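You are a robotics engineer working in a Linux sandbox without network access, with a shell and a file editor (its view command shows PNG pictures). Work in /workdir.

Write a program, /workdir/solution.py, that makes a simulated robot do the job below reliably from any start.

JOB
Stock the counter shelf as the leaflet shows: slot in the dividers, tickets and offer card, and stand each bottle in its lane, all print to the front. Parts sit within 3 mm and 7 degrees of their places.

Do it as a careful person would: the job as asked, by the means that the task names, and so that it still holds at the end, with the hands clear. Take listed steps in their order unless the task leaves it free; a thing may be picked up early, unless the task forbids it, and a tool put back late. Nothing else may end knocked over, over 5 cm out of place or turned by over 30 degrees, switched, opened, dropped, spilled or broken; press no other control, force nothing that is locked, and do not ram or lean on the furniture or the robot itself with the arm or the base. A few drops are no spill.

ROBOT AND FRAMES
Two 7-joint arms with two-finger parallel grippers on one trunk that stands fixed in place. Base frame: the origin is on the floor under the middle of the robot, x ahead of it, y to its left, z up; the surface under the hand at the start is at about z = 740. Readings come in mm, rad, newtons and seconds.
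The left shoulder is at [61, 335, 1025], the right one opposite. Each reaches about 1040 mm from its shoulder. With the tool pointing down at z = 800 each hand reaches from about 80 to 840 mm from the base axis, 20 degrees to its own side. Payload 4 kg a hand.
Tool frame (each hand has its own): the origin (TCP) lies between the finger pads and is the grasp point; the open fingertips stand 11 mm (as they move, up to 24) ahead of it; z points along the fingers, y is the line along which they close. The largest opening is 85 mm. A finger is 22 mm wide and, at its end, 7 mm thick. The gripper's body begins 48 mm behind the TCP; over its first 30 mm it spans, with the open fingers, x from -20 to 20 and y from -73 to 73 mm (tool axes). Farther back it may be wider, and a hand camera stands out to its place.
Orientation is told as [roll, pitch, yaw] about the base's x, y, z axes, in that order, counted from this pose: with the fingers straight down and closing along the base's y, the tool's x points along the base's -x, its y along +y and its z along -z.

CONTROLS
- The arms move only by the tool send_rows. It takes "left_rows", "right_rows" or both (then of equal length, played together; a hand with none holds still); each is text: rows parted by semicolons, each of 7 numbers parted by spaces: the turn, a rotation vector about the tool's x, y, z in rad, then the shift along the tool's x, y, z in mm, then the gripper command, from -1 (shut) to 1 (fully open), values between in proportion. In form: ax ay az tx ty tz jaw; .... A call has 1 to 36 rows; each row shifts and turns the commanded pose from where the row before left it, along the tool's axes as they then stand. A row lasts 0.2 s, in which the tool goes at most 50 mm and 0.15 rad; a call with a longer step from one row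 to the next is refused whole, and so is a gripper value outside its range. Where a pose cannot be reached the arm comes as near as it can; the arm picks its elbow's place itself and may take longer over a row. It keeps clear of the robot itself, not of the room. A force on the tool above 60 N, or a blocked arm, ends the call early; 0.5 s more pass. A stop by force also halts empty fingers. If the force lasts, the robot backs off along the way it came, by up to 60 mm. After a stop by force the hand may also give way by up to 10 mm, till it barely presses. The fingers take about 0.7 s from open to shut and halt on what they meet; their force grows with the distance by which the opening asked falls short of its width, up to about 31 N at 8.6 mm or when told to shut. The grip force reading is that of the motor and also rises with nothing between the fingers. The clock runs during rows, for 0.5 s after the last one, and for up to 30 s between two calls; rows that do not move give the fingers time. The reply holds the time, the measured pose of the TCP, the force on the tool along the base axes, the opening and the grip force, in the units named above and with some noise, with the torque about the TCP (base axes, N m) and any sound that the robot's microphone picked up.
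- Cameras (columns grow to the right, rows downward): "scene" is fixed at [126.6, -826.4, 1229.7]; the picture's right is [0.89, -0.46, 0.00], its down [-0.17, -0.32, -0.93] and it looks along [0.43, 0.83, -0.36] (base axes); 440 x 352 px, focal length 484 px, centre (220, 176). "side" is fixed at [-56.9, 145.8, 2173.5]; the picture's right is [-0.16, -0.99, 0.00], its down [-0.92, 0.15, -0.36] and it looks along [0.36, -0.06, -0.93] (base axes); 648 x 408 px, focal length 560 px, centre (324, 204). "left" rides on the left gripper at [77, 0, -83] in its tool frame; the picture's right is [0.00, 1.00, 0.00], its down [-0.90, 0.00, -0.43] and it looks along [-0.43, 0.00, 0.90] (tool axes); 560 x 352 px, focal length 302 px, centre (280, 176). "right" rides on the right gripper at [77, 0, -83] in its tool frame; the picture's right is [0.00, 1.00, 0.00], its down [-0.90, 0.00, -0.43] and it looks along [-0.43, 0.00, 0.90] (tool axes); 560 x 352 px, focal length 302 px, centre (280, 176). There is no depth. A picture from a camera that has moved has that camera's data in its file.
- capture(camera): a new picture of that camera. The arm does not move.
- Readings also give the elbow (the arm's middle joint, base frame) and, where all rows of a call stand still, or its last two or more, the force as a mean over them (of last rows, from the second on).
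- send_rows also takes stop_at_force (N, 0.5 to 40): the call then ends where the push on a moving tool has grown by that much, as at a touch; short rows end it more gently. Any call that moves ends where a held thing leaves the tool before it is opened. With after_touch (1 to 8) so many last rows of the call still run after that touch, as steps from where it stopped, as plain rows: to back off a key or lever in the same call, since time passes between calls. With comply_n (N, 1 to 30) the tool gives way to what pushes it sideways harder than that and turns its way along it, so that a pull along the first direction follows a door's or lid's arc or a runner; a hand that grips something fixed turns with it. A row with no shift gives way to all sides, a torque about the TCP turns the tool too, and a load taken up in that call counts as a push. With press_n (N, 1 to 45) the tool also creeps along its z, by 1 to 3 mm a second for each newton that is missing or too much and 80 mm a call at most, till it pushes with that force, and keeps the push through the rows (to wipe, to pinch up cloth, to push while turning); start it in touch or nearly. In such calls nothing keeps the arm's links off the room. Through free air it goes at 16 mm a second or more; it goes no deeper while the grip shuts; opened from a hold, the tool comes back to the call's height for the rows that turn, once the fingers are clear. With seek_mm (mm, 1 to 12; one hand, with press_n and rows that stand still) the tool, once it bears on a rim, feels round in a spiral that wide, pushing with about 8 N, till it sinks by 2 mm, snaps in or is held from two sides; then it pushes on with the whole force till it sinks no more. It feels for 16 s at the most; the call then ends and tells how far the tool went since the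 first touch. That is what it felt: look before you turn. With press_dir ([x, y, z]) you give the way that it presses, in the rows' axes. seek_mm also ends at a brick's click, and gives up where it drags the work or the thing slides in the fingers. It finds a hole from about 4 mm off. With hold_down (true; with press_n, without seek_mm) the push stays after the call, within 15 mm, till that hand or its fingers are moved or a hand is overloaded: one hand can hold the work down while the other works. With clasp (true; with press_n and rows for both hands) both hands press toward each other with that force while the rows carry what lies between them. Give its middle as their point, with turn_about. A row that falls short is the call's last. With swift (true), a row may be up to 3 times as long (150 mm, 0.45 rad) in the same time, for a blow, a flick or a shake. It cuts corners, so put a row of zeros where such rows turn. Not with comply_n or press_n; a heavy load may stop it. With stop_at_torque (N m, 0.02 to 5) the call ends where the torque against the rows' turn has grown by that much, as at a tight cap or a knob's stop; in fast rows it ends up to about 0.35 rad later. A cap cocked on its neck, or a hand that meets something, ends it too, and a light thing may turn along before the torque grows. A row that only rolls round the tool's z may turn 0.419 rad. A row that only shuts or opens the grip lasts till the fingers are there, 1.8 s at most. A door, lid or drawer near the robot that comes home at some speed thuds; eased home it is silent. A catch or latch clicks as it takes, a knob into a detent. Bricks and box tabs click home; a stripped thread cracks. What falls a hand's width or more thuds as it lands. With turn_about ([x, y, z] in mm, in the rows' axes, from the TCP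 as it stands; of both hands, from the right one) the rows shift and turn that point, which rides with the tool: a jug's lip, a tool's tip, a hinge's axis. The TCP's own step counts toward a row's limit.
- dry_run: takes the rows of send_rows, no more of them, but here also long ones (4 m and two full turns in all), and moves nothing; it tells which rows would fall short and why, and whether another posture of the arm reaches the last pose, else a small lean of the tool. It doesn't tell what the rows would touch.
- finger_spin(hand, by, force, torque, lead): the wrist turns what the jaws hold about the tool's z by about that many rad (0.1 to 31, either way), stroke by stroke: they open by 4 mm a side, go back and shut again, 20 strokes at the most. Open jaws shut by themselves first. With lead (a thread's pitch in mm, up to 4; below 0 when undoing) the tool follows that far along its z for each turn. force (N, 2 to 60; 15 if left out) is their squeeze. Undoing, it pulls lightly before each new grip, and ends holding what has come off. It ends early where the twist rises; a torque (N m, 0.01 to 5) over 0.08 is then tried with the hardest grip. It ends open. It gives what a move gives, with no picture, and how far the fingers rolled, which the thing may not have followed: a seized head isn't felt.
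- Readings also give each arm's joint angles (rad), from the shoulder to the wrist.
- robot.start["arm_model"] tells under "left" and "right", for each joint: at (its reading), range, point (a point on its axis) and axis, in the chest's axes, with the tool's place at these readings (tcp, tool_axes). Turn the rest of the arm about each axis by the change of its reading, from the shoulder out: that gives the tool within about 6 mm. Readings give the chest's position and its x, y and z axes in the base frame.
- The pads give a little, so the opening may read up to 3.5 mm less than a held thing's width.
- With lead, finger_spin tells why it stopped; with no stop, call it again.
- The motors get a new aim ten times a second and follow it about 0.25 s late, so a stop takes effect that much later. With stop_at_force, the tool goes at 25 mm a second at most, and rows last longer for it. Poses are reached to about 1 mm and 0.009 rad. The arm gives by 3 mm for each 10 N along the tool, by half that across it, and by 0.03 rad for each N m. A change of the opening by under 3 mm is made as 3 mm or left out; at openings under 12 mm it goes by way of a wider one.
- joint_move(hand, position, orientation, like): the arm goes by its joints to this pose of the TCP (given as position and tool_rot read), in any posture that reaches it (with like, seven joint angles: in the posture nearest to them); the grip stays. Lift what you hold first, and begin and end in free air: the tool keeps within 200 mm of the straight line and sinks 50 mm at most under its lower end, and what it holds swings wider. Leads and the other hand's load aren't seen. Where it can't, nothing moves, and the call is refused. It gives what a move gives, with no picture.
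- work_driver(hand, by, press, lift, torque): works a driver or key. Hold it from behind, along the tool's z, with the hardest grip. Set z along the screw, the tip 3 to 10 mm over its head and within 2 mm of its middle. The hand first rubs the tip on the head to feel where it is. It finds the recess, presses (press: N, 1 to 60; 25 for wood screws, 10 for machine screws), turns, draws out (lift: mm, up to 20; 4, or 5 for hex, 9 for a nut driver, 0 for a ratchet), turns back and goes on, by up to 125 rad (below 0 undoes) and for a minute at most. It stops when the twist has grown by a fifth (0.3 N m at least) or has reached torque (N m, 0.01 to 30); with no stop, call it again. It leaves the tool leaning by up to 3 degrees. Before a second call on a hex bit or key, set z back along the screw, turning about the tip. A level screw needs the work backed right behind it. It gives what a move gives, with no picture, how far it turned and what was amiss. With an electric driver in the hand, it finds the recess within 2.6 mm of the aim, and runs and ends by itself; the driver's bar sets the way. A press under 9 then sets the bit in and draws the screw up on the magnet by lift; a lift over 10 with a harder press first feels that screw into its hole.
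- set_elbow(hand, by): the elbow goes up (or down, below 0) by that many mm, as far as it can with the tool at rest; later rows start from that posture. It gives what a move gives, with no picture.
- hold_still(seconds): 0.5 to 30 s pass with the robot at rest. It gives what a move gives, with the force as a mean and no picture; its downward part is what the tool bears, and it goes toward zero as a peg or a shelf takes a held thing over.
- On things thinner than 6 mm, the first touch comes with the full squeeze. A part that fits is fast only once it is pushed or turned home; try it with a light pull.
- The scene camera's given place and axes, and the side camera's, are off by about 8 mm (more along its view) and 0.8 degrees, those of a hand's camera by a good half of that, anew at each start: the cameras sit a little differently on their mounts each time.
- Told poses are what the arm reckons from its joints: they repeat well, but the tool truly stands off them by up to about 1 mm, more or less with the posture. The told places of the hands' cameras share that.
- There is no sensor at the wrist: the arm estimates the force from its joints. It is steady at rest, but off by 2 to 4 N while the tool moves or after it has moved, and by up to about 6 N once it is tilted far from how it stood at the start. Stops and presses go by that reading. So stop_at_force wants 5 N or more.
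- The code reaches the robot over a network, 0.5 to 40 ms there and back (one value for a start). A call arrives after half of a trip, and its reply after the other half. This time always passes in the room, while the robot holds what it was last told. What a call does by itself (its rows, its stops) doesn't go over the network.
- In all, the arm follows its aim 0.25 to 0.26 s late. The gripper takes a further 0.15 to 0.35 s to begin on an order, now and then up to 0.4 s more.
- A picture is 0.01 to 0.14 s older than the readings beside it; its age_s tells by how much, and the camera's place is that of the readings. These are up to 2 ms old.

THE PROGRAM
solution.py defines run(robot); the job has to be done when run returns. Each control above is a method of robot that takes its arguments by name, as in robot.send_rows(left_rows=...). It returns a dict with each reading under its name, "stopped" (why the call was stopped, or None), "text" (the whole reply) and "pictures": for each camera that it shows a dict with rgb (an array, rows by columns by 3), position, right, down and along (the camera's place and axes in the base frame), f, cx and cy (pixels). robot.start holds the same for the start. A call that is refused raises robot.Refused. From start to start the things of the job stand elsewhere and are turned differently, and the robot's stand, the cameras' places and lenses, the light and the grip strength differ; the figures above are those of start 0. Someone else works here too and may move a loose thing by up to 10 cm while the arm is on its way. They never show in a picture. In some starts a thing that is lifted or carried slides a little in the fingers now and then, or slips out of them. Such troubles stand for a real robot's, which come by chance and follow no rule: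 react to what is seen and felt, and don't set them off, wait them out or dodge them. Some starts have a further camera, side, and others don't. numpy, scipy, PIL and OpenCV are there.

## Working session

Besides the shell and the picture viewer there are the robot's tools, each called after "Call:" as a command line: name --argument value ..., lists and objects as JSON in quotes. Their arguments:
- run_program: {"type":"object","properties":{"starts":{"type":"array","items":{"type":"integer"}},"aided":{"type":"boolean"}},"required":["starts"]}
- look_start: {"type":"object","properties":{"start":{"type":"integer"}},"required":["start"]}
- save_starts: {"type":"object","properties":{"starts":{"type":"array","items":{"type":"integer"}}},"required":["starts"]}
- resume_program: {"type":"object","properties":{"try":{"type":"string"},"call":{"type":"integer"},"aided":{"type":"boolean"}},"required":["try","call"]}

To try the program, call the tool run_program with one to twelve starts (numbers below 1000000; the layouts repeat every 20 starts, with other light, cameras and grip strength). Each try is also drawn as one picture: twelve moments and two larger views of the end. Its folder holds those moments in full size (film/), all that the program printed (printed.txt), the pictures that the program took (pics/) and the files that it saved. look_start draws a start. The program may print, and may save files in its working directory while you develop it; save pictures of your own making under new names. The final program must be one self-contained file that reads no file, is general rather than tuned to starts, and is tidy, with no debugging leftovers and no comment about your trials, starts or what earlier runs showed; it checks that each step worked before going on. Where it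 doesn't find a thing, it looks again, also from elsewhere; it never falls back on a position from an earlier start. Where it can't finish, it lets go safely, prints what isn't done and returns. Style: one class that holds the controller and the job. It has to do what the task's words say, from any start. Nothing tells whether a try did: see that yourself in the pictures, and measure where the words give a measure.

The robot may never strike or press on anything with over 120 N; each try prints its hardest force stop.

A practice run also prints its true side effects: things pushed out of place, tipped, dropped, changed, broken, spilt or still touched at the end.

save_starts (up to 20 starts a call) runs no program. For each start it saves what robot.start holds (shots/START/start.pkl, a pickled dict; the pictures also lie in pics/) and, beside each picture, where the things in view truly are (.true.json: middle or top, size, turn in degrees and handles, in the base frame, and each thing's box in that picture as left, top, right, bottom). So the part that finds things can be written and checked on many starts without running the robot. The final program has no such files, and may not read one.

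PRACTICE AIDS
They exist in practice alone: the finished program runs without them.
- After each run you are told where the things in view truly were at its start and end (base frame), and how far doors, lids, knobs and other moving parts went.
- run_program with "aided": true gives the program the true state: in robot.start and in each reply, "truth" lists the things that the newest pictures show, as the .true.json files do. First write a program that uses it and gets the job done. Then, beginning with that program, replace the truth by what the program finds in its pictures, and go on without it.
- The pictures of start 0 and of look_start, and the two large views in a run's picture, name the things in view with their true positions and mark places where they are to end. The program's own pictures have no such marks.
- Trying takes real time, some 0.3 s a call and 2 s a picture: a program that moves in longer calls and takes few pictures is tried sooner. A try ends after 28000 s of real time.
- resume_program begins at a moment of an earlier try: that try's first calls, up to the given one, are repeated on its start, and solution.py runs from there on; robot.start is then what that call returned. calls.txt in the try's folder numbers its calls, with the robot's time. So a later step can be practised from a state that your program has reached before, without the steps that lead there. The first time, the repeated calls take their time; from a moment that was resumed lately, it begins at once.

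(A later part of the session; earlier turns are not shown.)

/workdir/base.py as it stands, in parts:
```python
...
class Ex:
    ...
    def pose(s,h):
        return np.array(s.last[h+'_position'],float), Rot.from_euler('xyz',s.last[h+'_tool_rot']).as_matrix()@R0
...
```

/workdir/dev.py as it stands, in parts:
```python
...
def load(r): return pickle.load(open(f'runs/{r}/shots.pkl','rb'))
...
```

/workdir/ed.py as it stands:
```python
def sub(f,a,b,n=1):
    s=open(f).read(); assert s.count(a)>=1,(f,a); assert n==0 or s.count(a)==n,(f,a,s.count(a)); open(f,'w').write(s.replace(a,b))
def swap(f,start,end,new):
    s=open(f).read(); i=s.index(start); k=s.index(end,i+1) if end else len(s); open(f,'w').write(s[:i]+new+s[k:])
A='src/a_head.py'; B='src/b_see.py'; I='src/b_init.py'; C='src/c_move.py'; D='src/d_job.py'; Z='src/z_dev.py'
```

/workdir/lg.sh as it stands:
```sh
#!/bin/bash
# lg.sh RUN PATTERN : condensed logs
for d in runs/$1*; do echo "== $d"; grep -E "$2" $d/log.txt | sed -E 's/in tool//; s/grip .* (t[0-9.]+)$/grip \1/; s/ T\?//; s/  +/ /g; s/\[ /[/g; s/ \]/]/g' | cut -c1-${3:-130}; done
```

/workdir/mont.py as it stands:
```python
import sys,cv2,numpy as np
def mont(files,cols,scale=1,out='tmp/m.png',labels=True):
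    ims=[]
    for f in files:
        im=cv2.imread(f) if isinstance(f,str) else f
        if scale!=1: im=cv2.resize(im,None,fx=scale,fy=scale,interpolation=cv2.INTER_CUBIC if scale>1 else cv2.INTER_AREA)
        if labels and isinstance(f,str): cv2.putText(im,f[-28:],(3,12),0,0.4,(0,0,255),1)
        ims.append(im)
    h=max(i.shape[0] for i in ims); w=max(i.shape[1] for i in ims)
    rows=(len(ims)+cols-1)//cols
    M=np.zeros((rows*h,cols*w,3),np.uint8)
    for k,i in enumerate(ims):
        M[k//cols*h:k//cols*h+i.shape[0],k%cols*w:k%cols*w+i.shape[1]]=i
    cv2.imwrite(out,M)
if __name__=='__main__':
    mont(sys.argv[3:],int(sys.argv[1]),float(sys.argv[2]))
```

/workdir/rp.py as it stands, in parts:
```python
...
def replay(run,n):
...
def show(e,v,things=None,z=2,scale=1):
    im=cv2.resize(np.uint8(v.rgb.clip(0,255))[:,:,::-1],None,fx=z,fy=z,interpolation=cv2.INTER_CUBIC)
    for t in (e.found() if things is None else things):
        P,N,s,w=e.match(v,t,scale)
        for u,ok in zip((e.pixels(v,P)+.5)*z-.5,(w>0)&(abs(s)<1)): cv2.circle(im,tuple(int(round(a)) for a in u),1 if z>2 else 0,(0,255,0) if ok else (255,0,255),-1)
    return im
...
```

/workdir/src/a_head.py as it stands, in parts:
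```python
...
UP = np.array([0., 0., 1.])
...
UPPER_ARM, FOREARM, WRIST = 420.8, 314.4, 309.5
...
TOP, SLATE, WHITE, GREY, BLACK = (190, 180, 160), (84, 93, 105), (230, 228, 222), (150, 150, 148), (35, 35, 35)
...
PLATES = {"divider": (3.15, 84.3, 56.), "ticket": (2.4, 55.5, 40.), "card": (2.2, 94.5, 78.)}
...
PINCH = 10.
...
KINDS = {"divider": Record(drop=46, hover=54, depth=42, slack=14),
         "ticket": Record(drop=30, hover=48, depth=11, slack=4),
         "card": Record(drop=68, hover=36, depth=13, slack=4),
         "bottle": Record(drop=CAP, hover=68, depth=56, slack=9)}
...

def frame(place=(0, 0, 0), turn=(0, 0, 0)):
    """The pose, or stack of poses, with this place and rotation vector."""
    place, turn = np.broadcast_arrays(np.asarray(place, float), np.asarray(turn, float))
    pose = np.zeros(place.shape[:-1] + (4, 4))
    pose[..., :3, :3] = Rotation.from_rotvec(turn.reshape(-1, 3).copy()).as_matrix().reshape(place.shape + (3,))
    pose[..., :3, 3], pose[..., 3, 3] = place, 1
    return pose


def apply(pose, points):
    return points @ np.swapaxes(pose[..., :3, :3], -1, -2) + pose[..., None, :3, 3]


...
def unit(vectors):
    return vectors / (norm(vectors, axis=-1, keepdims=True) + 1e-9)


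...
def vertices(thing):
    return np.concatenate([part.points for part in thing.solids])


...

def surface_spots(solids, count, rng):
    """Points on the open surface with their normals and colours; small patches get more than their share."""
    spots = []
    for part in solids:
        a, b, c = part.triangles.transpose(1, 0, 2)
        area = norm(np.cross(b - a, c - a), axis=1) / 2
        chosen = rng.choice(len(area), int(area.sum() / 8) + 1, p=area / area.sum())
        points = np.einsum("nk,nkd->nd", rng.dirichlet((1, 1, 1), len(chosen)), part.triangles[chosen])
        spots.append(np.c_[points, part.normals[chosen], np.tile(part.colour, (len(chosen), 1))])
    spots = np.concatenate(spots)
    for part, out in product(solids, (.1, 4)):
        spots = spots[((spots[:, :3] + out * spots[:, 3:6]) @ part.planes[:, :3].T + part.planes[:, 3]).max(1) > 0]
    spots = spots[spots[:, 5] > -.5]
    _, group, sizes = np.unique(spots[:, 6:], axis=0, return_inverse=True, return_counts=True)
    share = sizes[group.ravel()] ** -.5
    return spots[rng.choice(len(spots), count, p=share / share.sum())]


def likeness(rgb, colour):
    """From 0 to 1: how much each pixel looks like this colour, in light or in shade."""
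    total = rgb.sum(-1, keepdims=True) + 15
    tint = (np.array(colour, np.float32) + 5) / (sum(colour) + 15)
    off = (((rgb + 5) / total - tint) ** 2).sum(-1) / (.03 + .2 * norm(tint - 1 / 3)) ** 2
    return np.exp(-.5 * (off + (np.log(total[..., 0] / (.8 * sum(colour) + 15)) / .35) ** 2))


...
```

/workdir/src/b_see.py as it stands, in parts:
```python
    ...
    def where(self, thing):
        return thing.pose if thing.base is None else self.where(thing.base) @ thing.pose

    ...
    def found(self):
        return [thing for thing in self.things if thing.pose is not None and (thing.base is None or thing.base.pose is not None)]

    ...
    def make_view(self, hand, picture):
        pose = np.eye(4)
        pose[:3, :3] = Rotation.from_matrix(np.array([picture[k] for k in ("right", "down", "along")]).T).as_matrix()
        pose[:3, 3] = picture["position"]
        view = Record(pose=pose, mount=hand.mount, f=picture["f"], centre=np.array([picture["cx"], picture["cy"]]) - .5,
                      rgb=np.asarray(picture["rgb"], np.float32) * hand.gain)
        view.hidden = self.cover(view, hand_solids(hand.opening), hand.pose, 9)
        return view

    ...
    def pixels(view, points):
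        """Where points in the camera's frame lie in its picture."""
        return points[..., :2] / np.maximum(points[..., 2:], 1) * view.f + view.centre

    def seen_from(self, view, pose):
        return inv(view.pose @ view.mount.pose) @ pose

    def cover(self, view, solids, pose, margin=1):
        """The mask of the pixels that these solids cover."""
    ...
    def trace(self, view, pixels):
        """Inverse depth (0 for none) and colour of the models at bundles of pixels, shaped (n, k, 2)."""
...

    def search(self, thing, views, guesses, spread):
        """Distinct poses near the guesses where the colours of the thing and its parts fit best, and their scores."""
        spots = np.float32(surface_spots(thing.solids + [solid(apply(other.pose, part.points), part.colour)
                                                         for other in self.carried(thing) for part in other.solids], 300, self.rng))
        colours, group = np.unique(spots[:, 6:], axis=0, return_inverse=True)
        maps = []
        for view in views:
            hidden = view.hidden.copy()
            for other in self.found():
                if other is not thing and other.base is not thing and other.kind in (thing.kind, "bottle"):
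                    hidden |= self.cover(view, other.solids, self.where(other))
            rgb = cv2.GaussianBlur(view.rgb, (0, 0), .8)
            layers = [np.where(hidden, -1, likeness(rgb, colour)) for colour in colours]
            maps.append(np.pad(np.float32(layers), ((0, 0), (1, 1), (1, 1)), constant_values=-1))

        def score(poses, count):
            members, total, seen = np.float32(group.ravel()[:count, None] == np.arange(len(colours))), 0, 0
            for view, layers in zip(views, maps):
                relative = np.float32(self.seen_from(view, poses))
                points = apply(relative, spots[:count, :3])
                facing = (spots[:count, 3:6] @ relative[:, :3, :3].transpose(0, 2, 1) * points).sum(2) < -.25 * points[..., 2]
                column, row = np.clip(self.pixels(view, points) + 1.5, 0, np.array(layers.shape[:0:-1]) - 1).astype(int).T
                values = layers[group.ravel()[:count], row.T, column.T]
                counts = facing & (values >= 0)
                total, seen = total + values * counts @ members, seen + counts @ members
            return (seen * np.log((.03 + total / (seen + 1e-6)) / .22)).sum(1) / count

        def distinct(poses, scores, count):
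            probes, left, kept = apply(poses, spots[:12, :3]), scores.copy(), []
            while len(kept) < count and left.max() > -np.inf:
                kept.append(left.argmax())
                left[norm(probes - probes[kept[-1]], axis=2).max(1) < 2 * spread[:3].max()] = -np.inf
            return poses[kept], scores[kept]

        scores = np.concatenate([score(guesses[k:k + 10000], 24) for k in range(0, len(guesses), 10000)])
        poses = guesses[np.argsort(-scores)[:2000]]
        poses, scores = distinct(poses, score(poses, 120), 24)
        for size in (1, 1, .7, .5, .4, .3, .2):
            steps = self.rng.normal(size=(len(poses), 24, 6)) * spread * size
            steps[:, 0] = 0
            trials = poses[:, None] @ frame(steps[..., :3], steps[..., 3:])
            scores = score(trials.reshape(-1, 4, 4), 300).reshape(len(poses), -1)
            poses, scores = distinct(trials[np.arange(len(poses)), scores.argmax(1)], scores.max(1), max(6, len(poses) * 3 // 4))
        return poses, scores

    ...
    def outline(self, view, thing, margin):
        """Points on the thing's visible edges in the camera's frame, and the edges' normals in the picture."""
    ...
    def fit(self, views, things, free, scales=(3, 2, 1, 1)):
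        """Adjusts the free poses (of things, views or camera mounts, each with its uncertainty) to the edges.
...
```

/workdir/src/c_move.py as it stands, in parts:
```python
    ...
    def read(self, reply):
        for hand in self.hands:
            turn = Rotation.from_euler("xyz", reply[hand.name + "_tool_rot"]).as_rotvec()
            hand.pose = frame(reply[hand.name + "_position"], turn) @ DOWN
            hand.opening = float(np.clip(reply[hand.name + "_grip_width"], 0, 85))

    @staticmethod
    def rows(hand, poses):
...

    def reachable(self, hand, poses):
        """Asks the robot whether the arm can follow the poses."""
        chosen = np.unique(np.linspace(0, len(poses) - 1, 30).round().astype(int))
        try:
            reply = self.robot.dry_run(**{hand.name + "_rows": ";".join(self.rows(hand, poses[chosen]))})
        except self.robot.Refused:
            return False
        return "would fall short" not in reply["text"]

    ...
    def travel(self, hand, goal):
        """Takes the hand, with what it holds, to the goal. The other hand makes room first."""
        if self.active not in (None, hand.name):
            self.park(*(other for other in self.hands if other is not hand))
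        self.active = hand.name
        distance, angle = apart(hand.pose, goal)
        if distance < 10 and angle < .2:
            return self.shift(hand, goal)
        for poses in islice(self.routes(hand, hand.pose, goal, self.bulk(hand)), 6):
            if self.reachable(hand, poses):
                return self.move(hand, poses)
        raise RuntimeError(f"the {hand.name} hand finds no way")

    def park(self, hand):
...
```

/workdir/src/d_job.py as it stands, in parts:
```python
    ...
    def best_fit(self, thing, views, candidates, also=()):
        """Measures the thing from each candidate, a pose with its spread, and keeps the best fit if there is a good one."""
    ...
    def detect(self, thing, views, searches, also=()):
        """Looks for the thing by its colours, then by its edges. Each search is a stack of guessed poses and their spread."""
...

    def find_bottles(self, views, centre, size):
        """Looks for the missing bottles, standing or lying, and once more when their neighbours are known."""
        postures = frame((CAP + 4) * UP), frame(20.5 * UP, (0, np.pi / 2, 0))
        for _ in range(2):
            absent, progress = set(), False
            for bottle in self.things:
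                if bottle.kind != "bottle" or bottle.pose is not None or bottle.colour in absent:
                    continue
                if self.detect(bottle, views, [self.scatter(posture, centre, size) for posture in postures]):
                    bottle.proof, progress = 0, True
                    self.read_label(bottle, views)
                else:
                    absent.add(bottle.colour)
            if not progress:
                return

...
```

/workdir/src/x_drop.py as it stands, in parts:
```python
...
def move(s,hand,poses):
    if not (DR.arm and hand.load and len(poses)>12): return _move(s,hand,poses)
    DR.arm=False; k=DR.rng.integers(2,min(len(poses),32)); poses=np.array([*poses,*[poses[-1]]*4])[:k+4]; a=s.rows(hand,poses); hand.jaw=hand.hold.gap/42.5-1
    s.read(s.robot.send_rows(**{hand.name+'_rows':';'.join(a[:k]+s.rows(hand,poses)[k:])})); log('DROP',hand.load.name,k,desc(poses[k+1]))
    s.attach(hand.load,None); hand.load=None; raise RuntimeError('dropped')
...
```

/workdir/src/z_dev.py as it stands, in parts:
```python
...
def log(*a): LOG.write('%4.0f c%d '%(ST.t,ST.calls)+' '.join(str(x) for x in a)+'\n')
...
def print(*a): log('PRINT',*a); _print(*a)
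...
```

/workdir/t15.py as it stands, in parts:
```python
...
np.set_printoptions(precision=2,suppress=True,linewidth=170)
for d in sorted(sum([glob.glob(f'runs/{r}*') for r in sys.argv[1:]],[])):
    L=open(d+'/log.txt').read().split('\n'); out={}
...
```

```bash
cd /workdir; ./lg.sh 020 "SAMPLE|left the|END|Error|INSPECT.*False" 400 | sed -E 's/\.0//g' | cut -c1-200
```

```text
== runs/020_start30
 126 c61 SAMPLE divider 1 12 [327. 149.] [([343, 152, 778], -81, 44)]
 126 c61 INSPECT divider 1 False [0. 0. 0.] [0. 0. 0.] real 319 cpu 83
 258 c142 SAMPLE divider 0 24 [509. -42.] [([506, -27, 749], -85, 90), ([343, 152, 778], -81, 44)]
 258 c142 INSPECT divider 0 False [0. 0. 0.] [0. 0. 0.] real 595 cpu 86
 301 c169 SAMPLE ticket 3 28 [416. 134.] [([417, 32, 745], -84, 77)]
 301 c169 INSPECT ticket 3 False [0. 0. 0.] [0. 0. 0.] real 675 cpu 87
 339 c194 SAMPLE ticket 0 32 [432. 114.] [([417, 32, 745], -84, 77), ([412, 33, 755], 82, 76)]
 339 c194 INSPECT ticket 0 False [0. 0. 0.] [0. 0. 0.] real 735 cpu 87
 421 c248 SAMPLE ticket 1 40 [358. -52.] [([417, 32, 745], -84, 77), ([412, 33, 755], 83, 77)]
 421 c248 INSPECT ticket 1 False [0. 0. 0.] [0. 0. 0.] real 878 cpu 89
 481 c282 SAMPLE ticket 2 47 [441. -94.] [([417, 32, 745], -84, 77), ([412, 33, 755], 83, 78), ([384, -118, 757], -81, 113)]
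 481 c282 INSPECT ticket 2 False [0. 0. 0.] [0. 0. 0.] real 974 cpu 98
 517 c306 SAMPLE card 0 51 [540. 67.] [([438, 69, 783], -84, 28)]
 517 c306 INSPECT card 0 False [0. 0. 0.] [0. 0. 0.] real 1031 cpu 99
 523 c310 END real 1038
== runs/020_start31
TypeError: 'NoneType' object is not subscriptable
 289 c241 END real 480
== runs/020_start32
TypeError: 'NoneType' object is not subscriptable
 292 c241 END real 491
== runs/020_start33
 268 c147 SAMPLE divider 0 24 [441. -11.] [([395, -48, 777], 107, 108)]
 268 c147 INSPECT divider 0 False [0. 0. 0.] [0. 0. 0.] real 588 cpu 87
 380 c220 SAMPLE ticket 0 34 [410. 20.] [([335, -31, 757], -97, 67), ([389, -95, 768], -97, 5), ([356, -51, 768], -97, 4)]
 380 c220 INSPECT ticket 0 False [0. 0. 0.] [0. 0. 0.] real 804 cpu 90
 416 c245 SAMPLE ticket 4 38 [455. -4.] [([336, -31, 757], -97, 67), ([414, -94, 762], 65, 98), ([356, -51, 768], -97, 4)]
 416 c245 INSPECT ticket 4 False [0. 0. 0.] [0. 0. 0.] real 855 cpu 90
 434 c259 stopped: stopped in row 6 (left hand): the held thing left the tool; the commanded p [0, 85.2] [[356.6, -51.2, 895.6]]
 449 c270 SAMPLE ticket 1 42 [357. -51.] [([336, -31, 757], -97, 67), ([414, -94, 762], 65, 98)]
 449 c270 INSPECT ticket 1 False [0. 0. 0.] [0. 0. 0.] real 904 cpu 91
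 485 c293 SAMPLE ticket 2 46 [417. -136.] [([336, -31, 757], -97, 67), ([414, -94, 762], 65, 98), ([333, -130, 757], -97, 67)]
 485 c293 INSPECT ticket 2 False [0. 0. 0.] [0. 0. 0.] real 954 cpu 91
 529 c320 SAMPLE card 0 50 [579. -25.] [([557, 35, 805], -82, 90)]
 529 c320 INSPECT card 0 False [0. 0. 0.] [0. 0. 0.] real 1019 cpu 91
 534 c324 END real 1025
== runs/020_start34
 291 c153 SAMPLE divider 0 24 [381. 153.] []
 291 c153 INSPECT divider 0 False [0. 0. 0.] [0. 0. 0.] real 649 cpu 91
 332 c179 SAMPLE ticket 3 28 [393. -34.] [([362, -72, 761], -90, 90)]
 332 c179 INSPECT ticket 3 False [0. 0. 0.] [0. 0. 0.] real 708 cpu 91
 366 c204 SAMPLE ticket 0 32 [338. -3.] [([362, -72, 761], -90, 90), ([338, -1, 768], -89, 4)]
 366 c204 INSPECT ticket 0 False [0. 0. 0.] [0. 0. 0.] real 756 cpu 92
 402 c229 SAMPLE ticket 4 36 [442. -11.] [([363, -72, 761], -89, 90), ([443, -26, 745], -91, 102)]
 402 c229 INSPECT ticket 4 False [0. 0. 0.] [0. 0. 0.] real 803 cpu 92
 436 c254 SAMPLE ticket 1 40 [376. -2.] [([363, -72, 761], -89, 90), ([443, -26, 745], -91, 102)]
 436 c254 INSPECT ticket 1 False [0. 0. 0.] [0. 0. 0.] real 856 cpu 93
 469 c278 SAMPLE ticket 2 44 [339. -85.] [([363, -72, 761], -89, 90), ([443, -26, 745], -91, 102), ([339, -70, 775], -89, 17)]
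 469 c278 INSPECT ticket 2 False [0. 0. 0.] [0. 0. 0.] real 909 cpu 93
 504 c303 SAMPLE card 0 48 [409. 153.] []
 504 c303 INSPECT card 0 False [0. 0. 0.] [0. 0. 0.] real 962 cpu 94
 509 c307 END real 969
```

```bash
cd /workdir && head -12 runs/020_start31/log.txt | cut -c1-330; grep -c DRY runs/020_start3[12]/log.txt
```

```text
   9 c5  look#1 left [ 400.9  240.9 1054.3] y44.9 t0.0 w 85.0 q567 [0.  1.3 2.1] model -1.9 s0.20
  14 c8  look#2 left [ 589.8  248.9 1036.5] y150.0 t0.2 w 85.0 q567 [-0.1  1.5  0.4] model -0.2 s0.39
  17 c11  look#3 left [ 565.    68.4 1017.7] y-175.1 t0.2 w 85.0 q567 [-0.2  1.5 -0.5] model 0.7 s0.50
  17 c12 DRY left hand would fall short: row 18, 19, 20, 21, 22, 23 (row 18: the arm would meet the other arm; short by 7.0 mm and 0.052 rad; no clear posture reaches the last pose from here; it does with the tool turned by [-0.035, -0.262, -0.052] rad about the base axes)
  17 c13 DRY left hand would fall short: row 28, 29, 30 (row 28: the arm would meet the other arm; short by 12.0 mm and 0.0 rad; no clear posture reaches the last pose from here; it does with the tool turned by [-0.035, -0.262, -0.052] rad about the base axes)
  17 c14 DRY left hand would fall short: row 28, 29, 30 (row 28: the arm would meet the other arm; short by 7.0 mm and 0.035 rad; no clear posture reaches the last pose from here; it does with the tool turned by [-0.035, -0.262, -0.052] rad about the base axes)
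  17 c15 DRY left hand would fall short: row 18, 19, 20, 21, 22, 23, 24, 25, 26, 27, 28, 29, 30 (row 18: the arm would meet the other arm; short by 2.0 mm and 0.122 rad; no clear posture reaches the last pose from here; it does with the tool turned by [-0.035, -0.262, -0.0
  17 c16 DRY left hand would fall short: row 29, 30 (row 29: the arm would meet the other arm; short by 8.0 mm and 0.122 rad; no clear posture reaches the last pose from here; it does with the tool turned by [-0.035, -0.262, -0.052] rad about the base axes)
  17 c17 DRY left hand would fall short: row 17, 18, 19, 20, 21, 22, 23, 24, 25, 26, 27, 28, 29, 30 (row 17: the arm would meet the other arm; short by 2.0 mm and 0.122 rad; no clear posture reaches the last pose from here; it does with the tool turned by [-0.035, -0.262, 
  17 c17 PRINT Setback: the left hand finds no way
  25 c20  look#4 left [ 374.1  246.7 1054.4] y45.3 t0.4 w 85.0 q567 [0.  1.3 2.1] model -1.9 s0.19
  30 c23  look#5 left [ 576.2  232.8 1037. ] y149.8 t0.1 w 85.0 q567 [-0.1  1.4  0.4] model -0.2 s0.33
runs/020_start31/log.txt:60
runs/020_start32/log.txt:60
```

```bash
cd /workdir && head -8 runs/020_start31/calls.txt | cut -c1-200; grep DRY runs/020_start31/log.txt | sed -n '7p;13p' | cut -c1-250; grep look runs/020_start31/log.txt | sed -n '6,13p' | cut -c1-120;  python - <<'E'
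import pickle,glob,numpy as np
for k in (0,5,11,12):
    try: s=pickle.load(open(f'/workdir/shots/{k}/start.pkl','rb')); print(k,s['right_elbow'],s['left_elbow'],s['chest position'])
    except Exception as e: print(e)
import cv2
im=cv2.imread('/workdir/runs/020_start31/film.png'); cv2.imwrite('/workdir/tmp/m.png',im[:400])
E
```

```text
1 0.2 s dry_run
2 5.5 s send_rows
3 5.5 s dry_run
4 8.6 s send_rows
5 8.7 s capture
6 8.7 s dry_run
7 14.4 s send_rows
8 14.5 s capture
  52 c38 DRY right hand would fall short: row 6, 7, 8, 9, 10, 11, 12, 13, 14, 15, 16, 17, 18, 19 (row 6: joint 6, 7 at its end (1 is at the shoulder); short by 11.0 mm and 0.087 rad; another posture of the arm reaches the last pose)
  87 c66 DRY right hand would fall short: row 4, 5, 6, 7, 8, 9, 10, 11, 12, 13, 14, 15, 16, 17, 18, 19, 20, 21, 22 (row 4: joint 6, 7 at its end (1 is at the shoulder); short by 6.0 mm and 0.052 rad; another posture of the arm reaches the last pose)
  33 c26  look#6 left [ 542.9   57.1 1018.2] y-174.7 t0.1 w 85.0 q567 [-0.2  1.5 -0.5] model 0.8 s0.43
  39 c29  look#7 left [416.9 -87.4 985.7] y78.6 t17.4 w 85.0 q567 [0.3 1.3 0.6] model -0.5 s0.28
  43 c32  look#8 left [ 417.4  -31.3 1018.6] y15.0 t0.1 w 85.0 q567 [0.2 1.4 1.9] model -1.9 s0.22
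  52 c37  look#9 right [ 396.  -271.5 1054.2] y-45.0 t0.2 w 85.0 q567 [-0.8  2.  -2.9] model 1.9 s0.25
  60 c48  look#10 left [ 462.1  217.9 1055.3] y45.6 t0.3 w 85.0 q567 [0.  1.4 2. ] model -1.9 s0.19
  65 c51  look#11 left [ 605.5  257.3 1035.7] y134.6 t0.3 w 85.0 q567 [-0.1  1.5  0.7] model -0.5 s0.45
  68 c54  look#12 left [ 558.2   37.5 1018.1] y-175.1 t0.3 w 85.0 q567 [-0.2  1.5 -0.5] model 0.8 s0.55
  74 c57  look#13 left [404.2 -88.6 986.3] y78.8 t17.2 w 85.0 q567 [0.3 1.3 0.6] model -0.5 s0.25
0 [233.1, -450.1, 1388.9] [203.0, 322.3, 1420.0] [-0.2, 0.2, 1024.9]
5 [199.9, -252.9, 1413.7] [298.1, 215.9, 1352.9] [-0.1, -0.1, 1024.9]
11 [264.2, -480.1, 1361.1] [209.1, 308.9, 1417.9] [0.2, 0.2, 1024.7]
12 [234.1, -214.1, 1390.1] [165.0, 254.0, 1425.0] [-0.1, 0.2, 1024.7]
```

View /workdir/tmp/m.png

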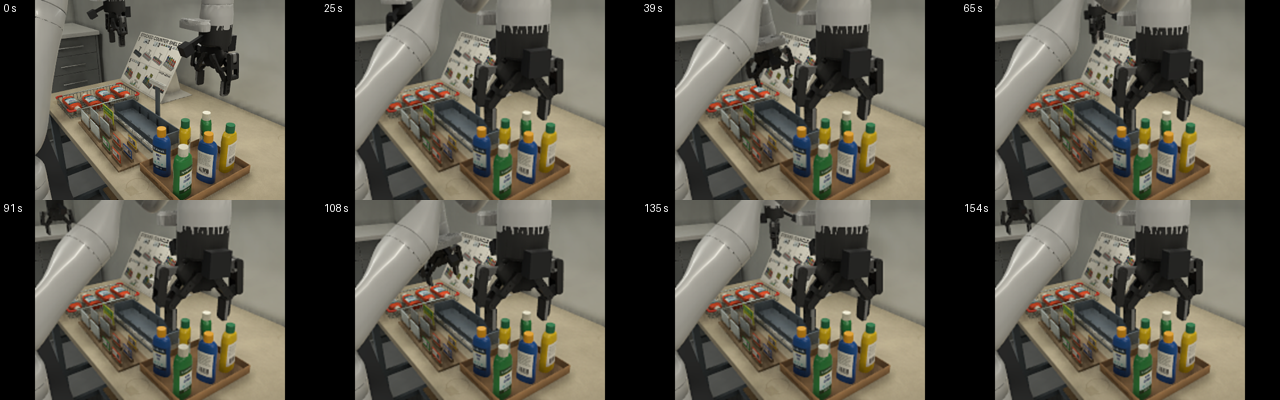

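```bash
cd /workdir && python - <<'E'
from ed import *
sub(C,"""            hand.opening = float(np.clip(reply[hand.name + "_grip_width"], 0, 85))
""","""            hand.opening = float(np.clip(reply[hand.name + "_grip_width"], 0, 85))
            hand.elbow = reply[hand.name + "_elbow"] - hand.shoulder
""")
sub(C,"    def reachable(self",'''    def raise_elbow(self, hand):
        """Brings an elbow that has swung aside back up, where the planning expects it."""
        line = unit(hand.pose[:3, 3] - WRIST * hand.pose[:3, 2] - hand.shoulder)
        out = hand.elbow - hand.elbow @ line * line
        sag = norm(out) * norm(line[:2]) - out[2]
        if sag > 45:
            with suppress(self.robot.Refused):
                self.read(self.robot.set_elbow(hand=hand.name, by=float(sag - 5)))

    def reachable(self''')
sub(C,"""            if self.reachable(hand, poses):
                return self.move(hand, poses)
""","""            if self.reachable(hand, poses):
                self.move(hand, poses)
                return self.raise_elbow(hand)
""")
sub(B,"""                      rgb=np.asarray(picture["rgb"], np.float32) * hand.gain)
""","""                      rgb=np.asarray(picture["rgb"], np.float32) * hand.gain)
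        view.nearness = view.usual = np.zeros(view.rgb.shape[:2], np.float32)
""")
sub(B,"    def search(self",'''    def explain(self, view):
        """Notes for each pixel how near the known things are there, and how much it looks like them or the table."""
        rows, columns = view.hidden.shape
        nearness, colour = self.trace(view, np.mgrid[:columns, :rows].T.reshape(-1, np.gcd(columns, 16), 2))
        shades, view.usual = colour.sum(2).round().reshape(rows, columns), np.zeros_like(view.usual)
        for shade in np.unique(shades):
            seen = view.rgb[shades == shade]
            view.usual[shades == shade] = likeness(seen, np.divide(np.median(seen, axis=0) if shade else TOP, .8))
        view.nearness = cv2.erode(np.float32(nearness).reshape(rows, columns), None)

    def search(self''')
swap(B,"            hidden = view.hidden.copy()\n","        def distinct",'''            hidden = view.hidden.copy()
            for other in self.found():
                if other is not thing and other.kind == "bottle":
                    hidden |= self.cover(view, other.solids, self.where(other))
            rgb = cv2.GaussianBlur(view.rgb, (0, 0), .8)
            layers = np.float32([likeness(rgb, colour) for colour in colours])
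            layers = [*(layers ** 2 / (layers + view.usual + 1e-6)), np.where(hidden, 1, view.nearness)]
            maps.append(np.pad(layers, ((0, 0), (1, 1), (1, 1)), constant_values=1))

        def score(poses, count):
            members, total, seen = np.float32(group.ravel()[:count, None] == np.arange(len(colours))), 0, 0
            for view, layers in zip(views, maps):
                relative = np.float32(self.seen_from(view, poses))
                points = apply(relative, spots[:count, :3])
                depth = np.maximum(points[..., 2], 10)
                facing = -(spots[:count, 3:6] @ relative[:, :3, :3].transpose(0, 2, 1) * points).sum(2) / depth
                column, row = np.clip(self.pixels(view, points) + 1.5, 0, np.array(layers.shape[:0:-1]) - 1).astype(int).T
                areas = np.maximum(facing, 0) * (layers[-1, row.T, column.T] * (depth - 3) < 1)
                total, seen = total + layers[group.ravel()[:count], row.T, column.T] * areas @ members, seen + areas @ members
            return (seen * np.log((.03 + total / (seen + 1e-6)) / .22)).sum(1) / count

''')
sub(B,"""        for size in (1, 1, .7, .5, .4, .3, .2):
""","""        rounds = 7 if spread[3:].min() < .01 else 24
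        for size, count in zip(np.geomspace(1.1, .18, rounds), np.geomspace(20, 6, rounds)):
""")
sub(B,"scores.max(1), max(6, len(poses) * 3 // 4))","scores.max(1), count)")
E
cat > t21.py <<'E'
"hunt on collected drops"
from rp import *
import re
def samples(runs):
    for d in sorted(sum([glob.glob(f'runs/{r}*') for r in runs],[])):
        for name,n,pt in re.findall(r'SAMPLE (.*? \d) (\d+) \[([^]]*)\]',open(d+'/log.txt').read()):
            run=d[5:]; n=int(n); e,_=replay(run,n); yield run,n,e,e.by[name],[view(e,run,n+k) for k in range(3)],np.array(pt.split(),float)
def terr(e,p):
    w=e.where(p); v=vertices(p); c=apply(w,(v.min(0)+v.max(0))[None]/2)[0]; x=min((x for x in e.truth if p.kind in x['name']),key=lambda x:norm(c-x['centre']),default=None)
    return 'no truth' if x is None else 'err %s tilt %.0f/%d'%(np.round(c-x['centre'],1),np.degrees(np.arccos(w[2,2])),x['tilt'])
def crop(e,v,p,r=55):
    c=e.pixels(v,apply(e.seen_from(v,e.where(p)),vertices(p))); c=np.clip((c.min(0)+c.max(0))/2,r,(560-r,352-r)).astype(int)
    return show(e,v,[p],z=2)[(c[1]-r)*2:(c[1]+r)*2,(c[0]-r)*2:(c[0]+r)*2]
if __name__=='__main__':
  ims=[]
  for run,n,e,p,views,pt in samples(sys.argv[1:]):
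    t0=time.time(); ok=e.pinpoint(p,views,pt)
    if ok: m,t,b=e.fit(views,[p],[(p,np.full(6,1e-3))],(1,)); ims.append(cv2.putText(crop(e,views[m.argmax()],p,55 if p.kind in PLATES else 90),'%s/%d'%(run[-2:],n),(4,14),0,.5,(0,0,255)))
    print(run[-2:],n,p.name,p.colour,'%.0fs'%(time.time()-t0),ok and (terr(e,p),'%d/%d'%(m.sum(),t.sum())))
  mont([cv2.resize(i,(220,220)) for i in ims],5,1,'tmp/m.png')
E
python - <<'E'
from ed import *
sub(A,"def surface_spots(",'''def middle_of(kind):
    return frame((PINCH - KINDS[kind].drop) / 2 * UP)


def flips(kind):
    """The turns after which a part has the same outline."""
    turns = np.pi * np.array([0 * UP, UP, (1, 0, 0), (0, 1, 0)])[:4 if kind in PLATES else 2]
    return middle_of(kind) @ frame(turn=turns) @ inv(middle_of(kind))


def surface_spots(''')
sub(D,"    def find_bottles(self",'''    def pinpoint(self, part, views, centre):
        """Looks for a part that has fallen near this place and may lie in any way."""
        for view in views:
            self.explain(view)
        places = (*centre, self.table) + self.rng.uniform((-150, -150, 0), (150, 150, 90), (150000, 3))
        guesses = frame(places, Rotation.random(len(places), self.rng).as_rotvec()) @ inv(middle_of(part.kind))
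        return self.detect(part, views, [(guesses, ANYHOW)]) and self.orient(part, views)

    def orient(self, part, views):
        """Settles which way round the part is, as far as its print shows."""
        return self.best_fit(part, views, [(pose, ANYHOW) for pose in self.where(part) @ flips(part.kind)])

    def find_bottles(self''')
sub(A,"\n\ndef frame(","ANYHOW = np.array([4, 4, 4, .15, .15, .15])\n\n\ndef frame(")
E
export OMP_NUM_THREADS=1 OPENBLAS_NUM_THREADS=1; nproc; python t21.py 020
```

```text
1Traceback (most recent call last):
  File "/workdir/t21.py", line 17, in <module>
    t0=time.time(); ok=e.pinpoint(p,views,pt)
                       ~~~~~~~~~~^^^^^^^^^^^^
  File "src", line 796, in pinpoint
  File "src", line 399, in explain
AttributeError: 'types.SimpleNamespace' object has no attribute 'usual'
```

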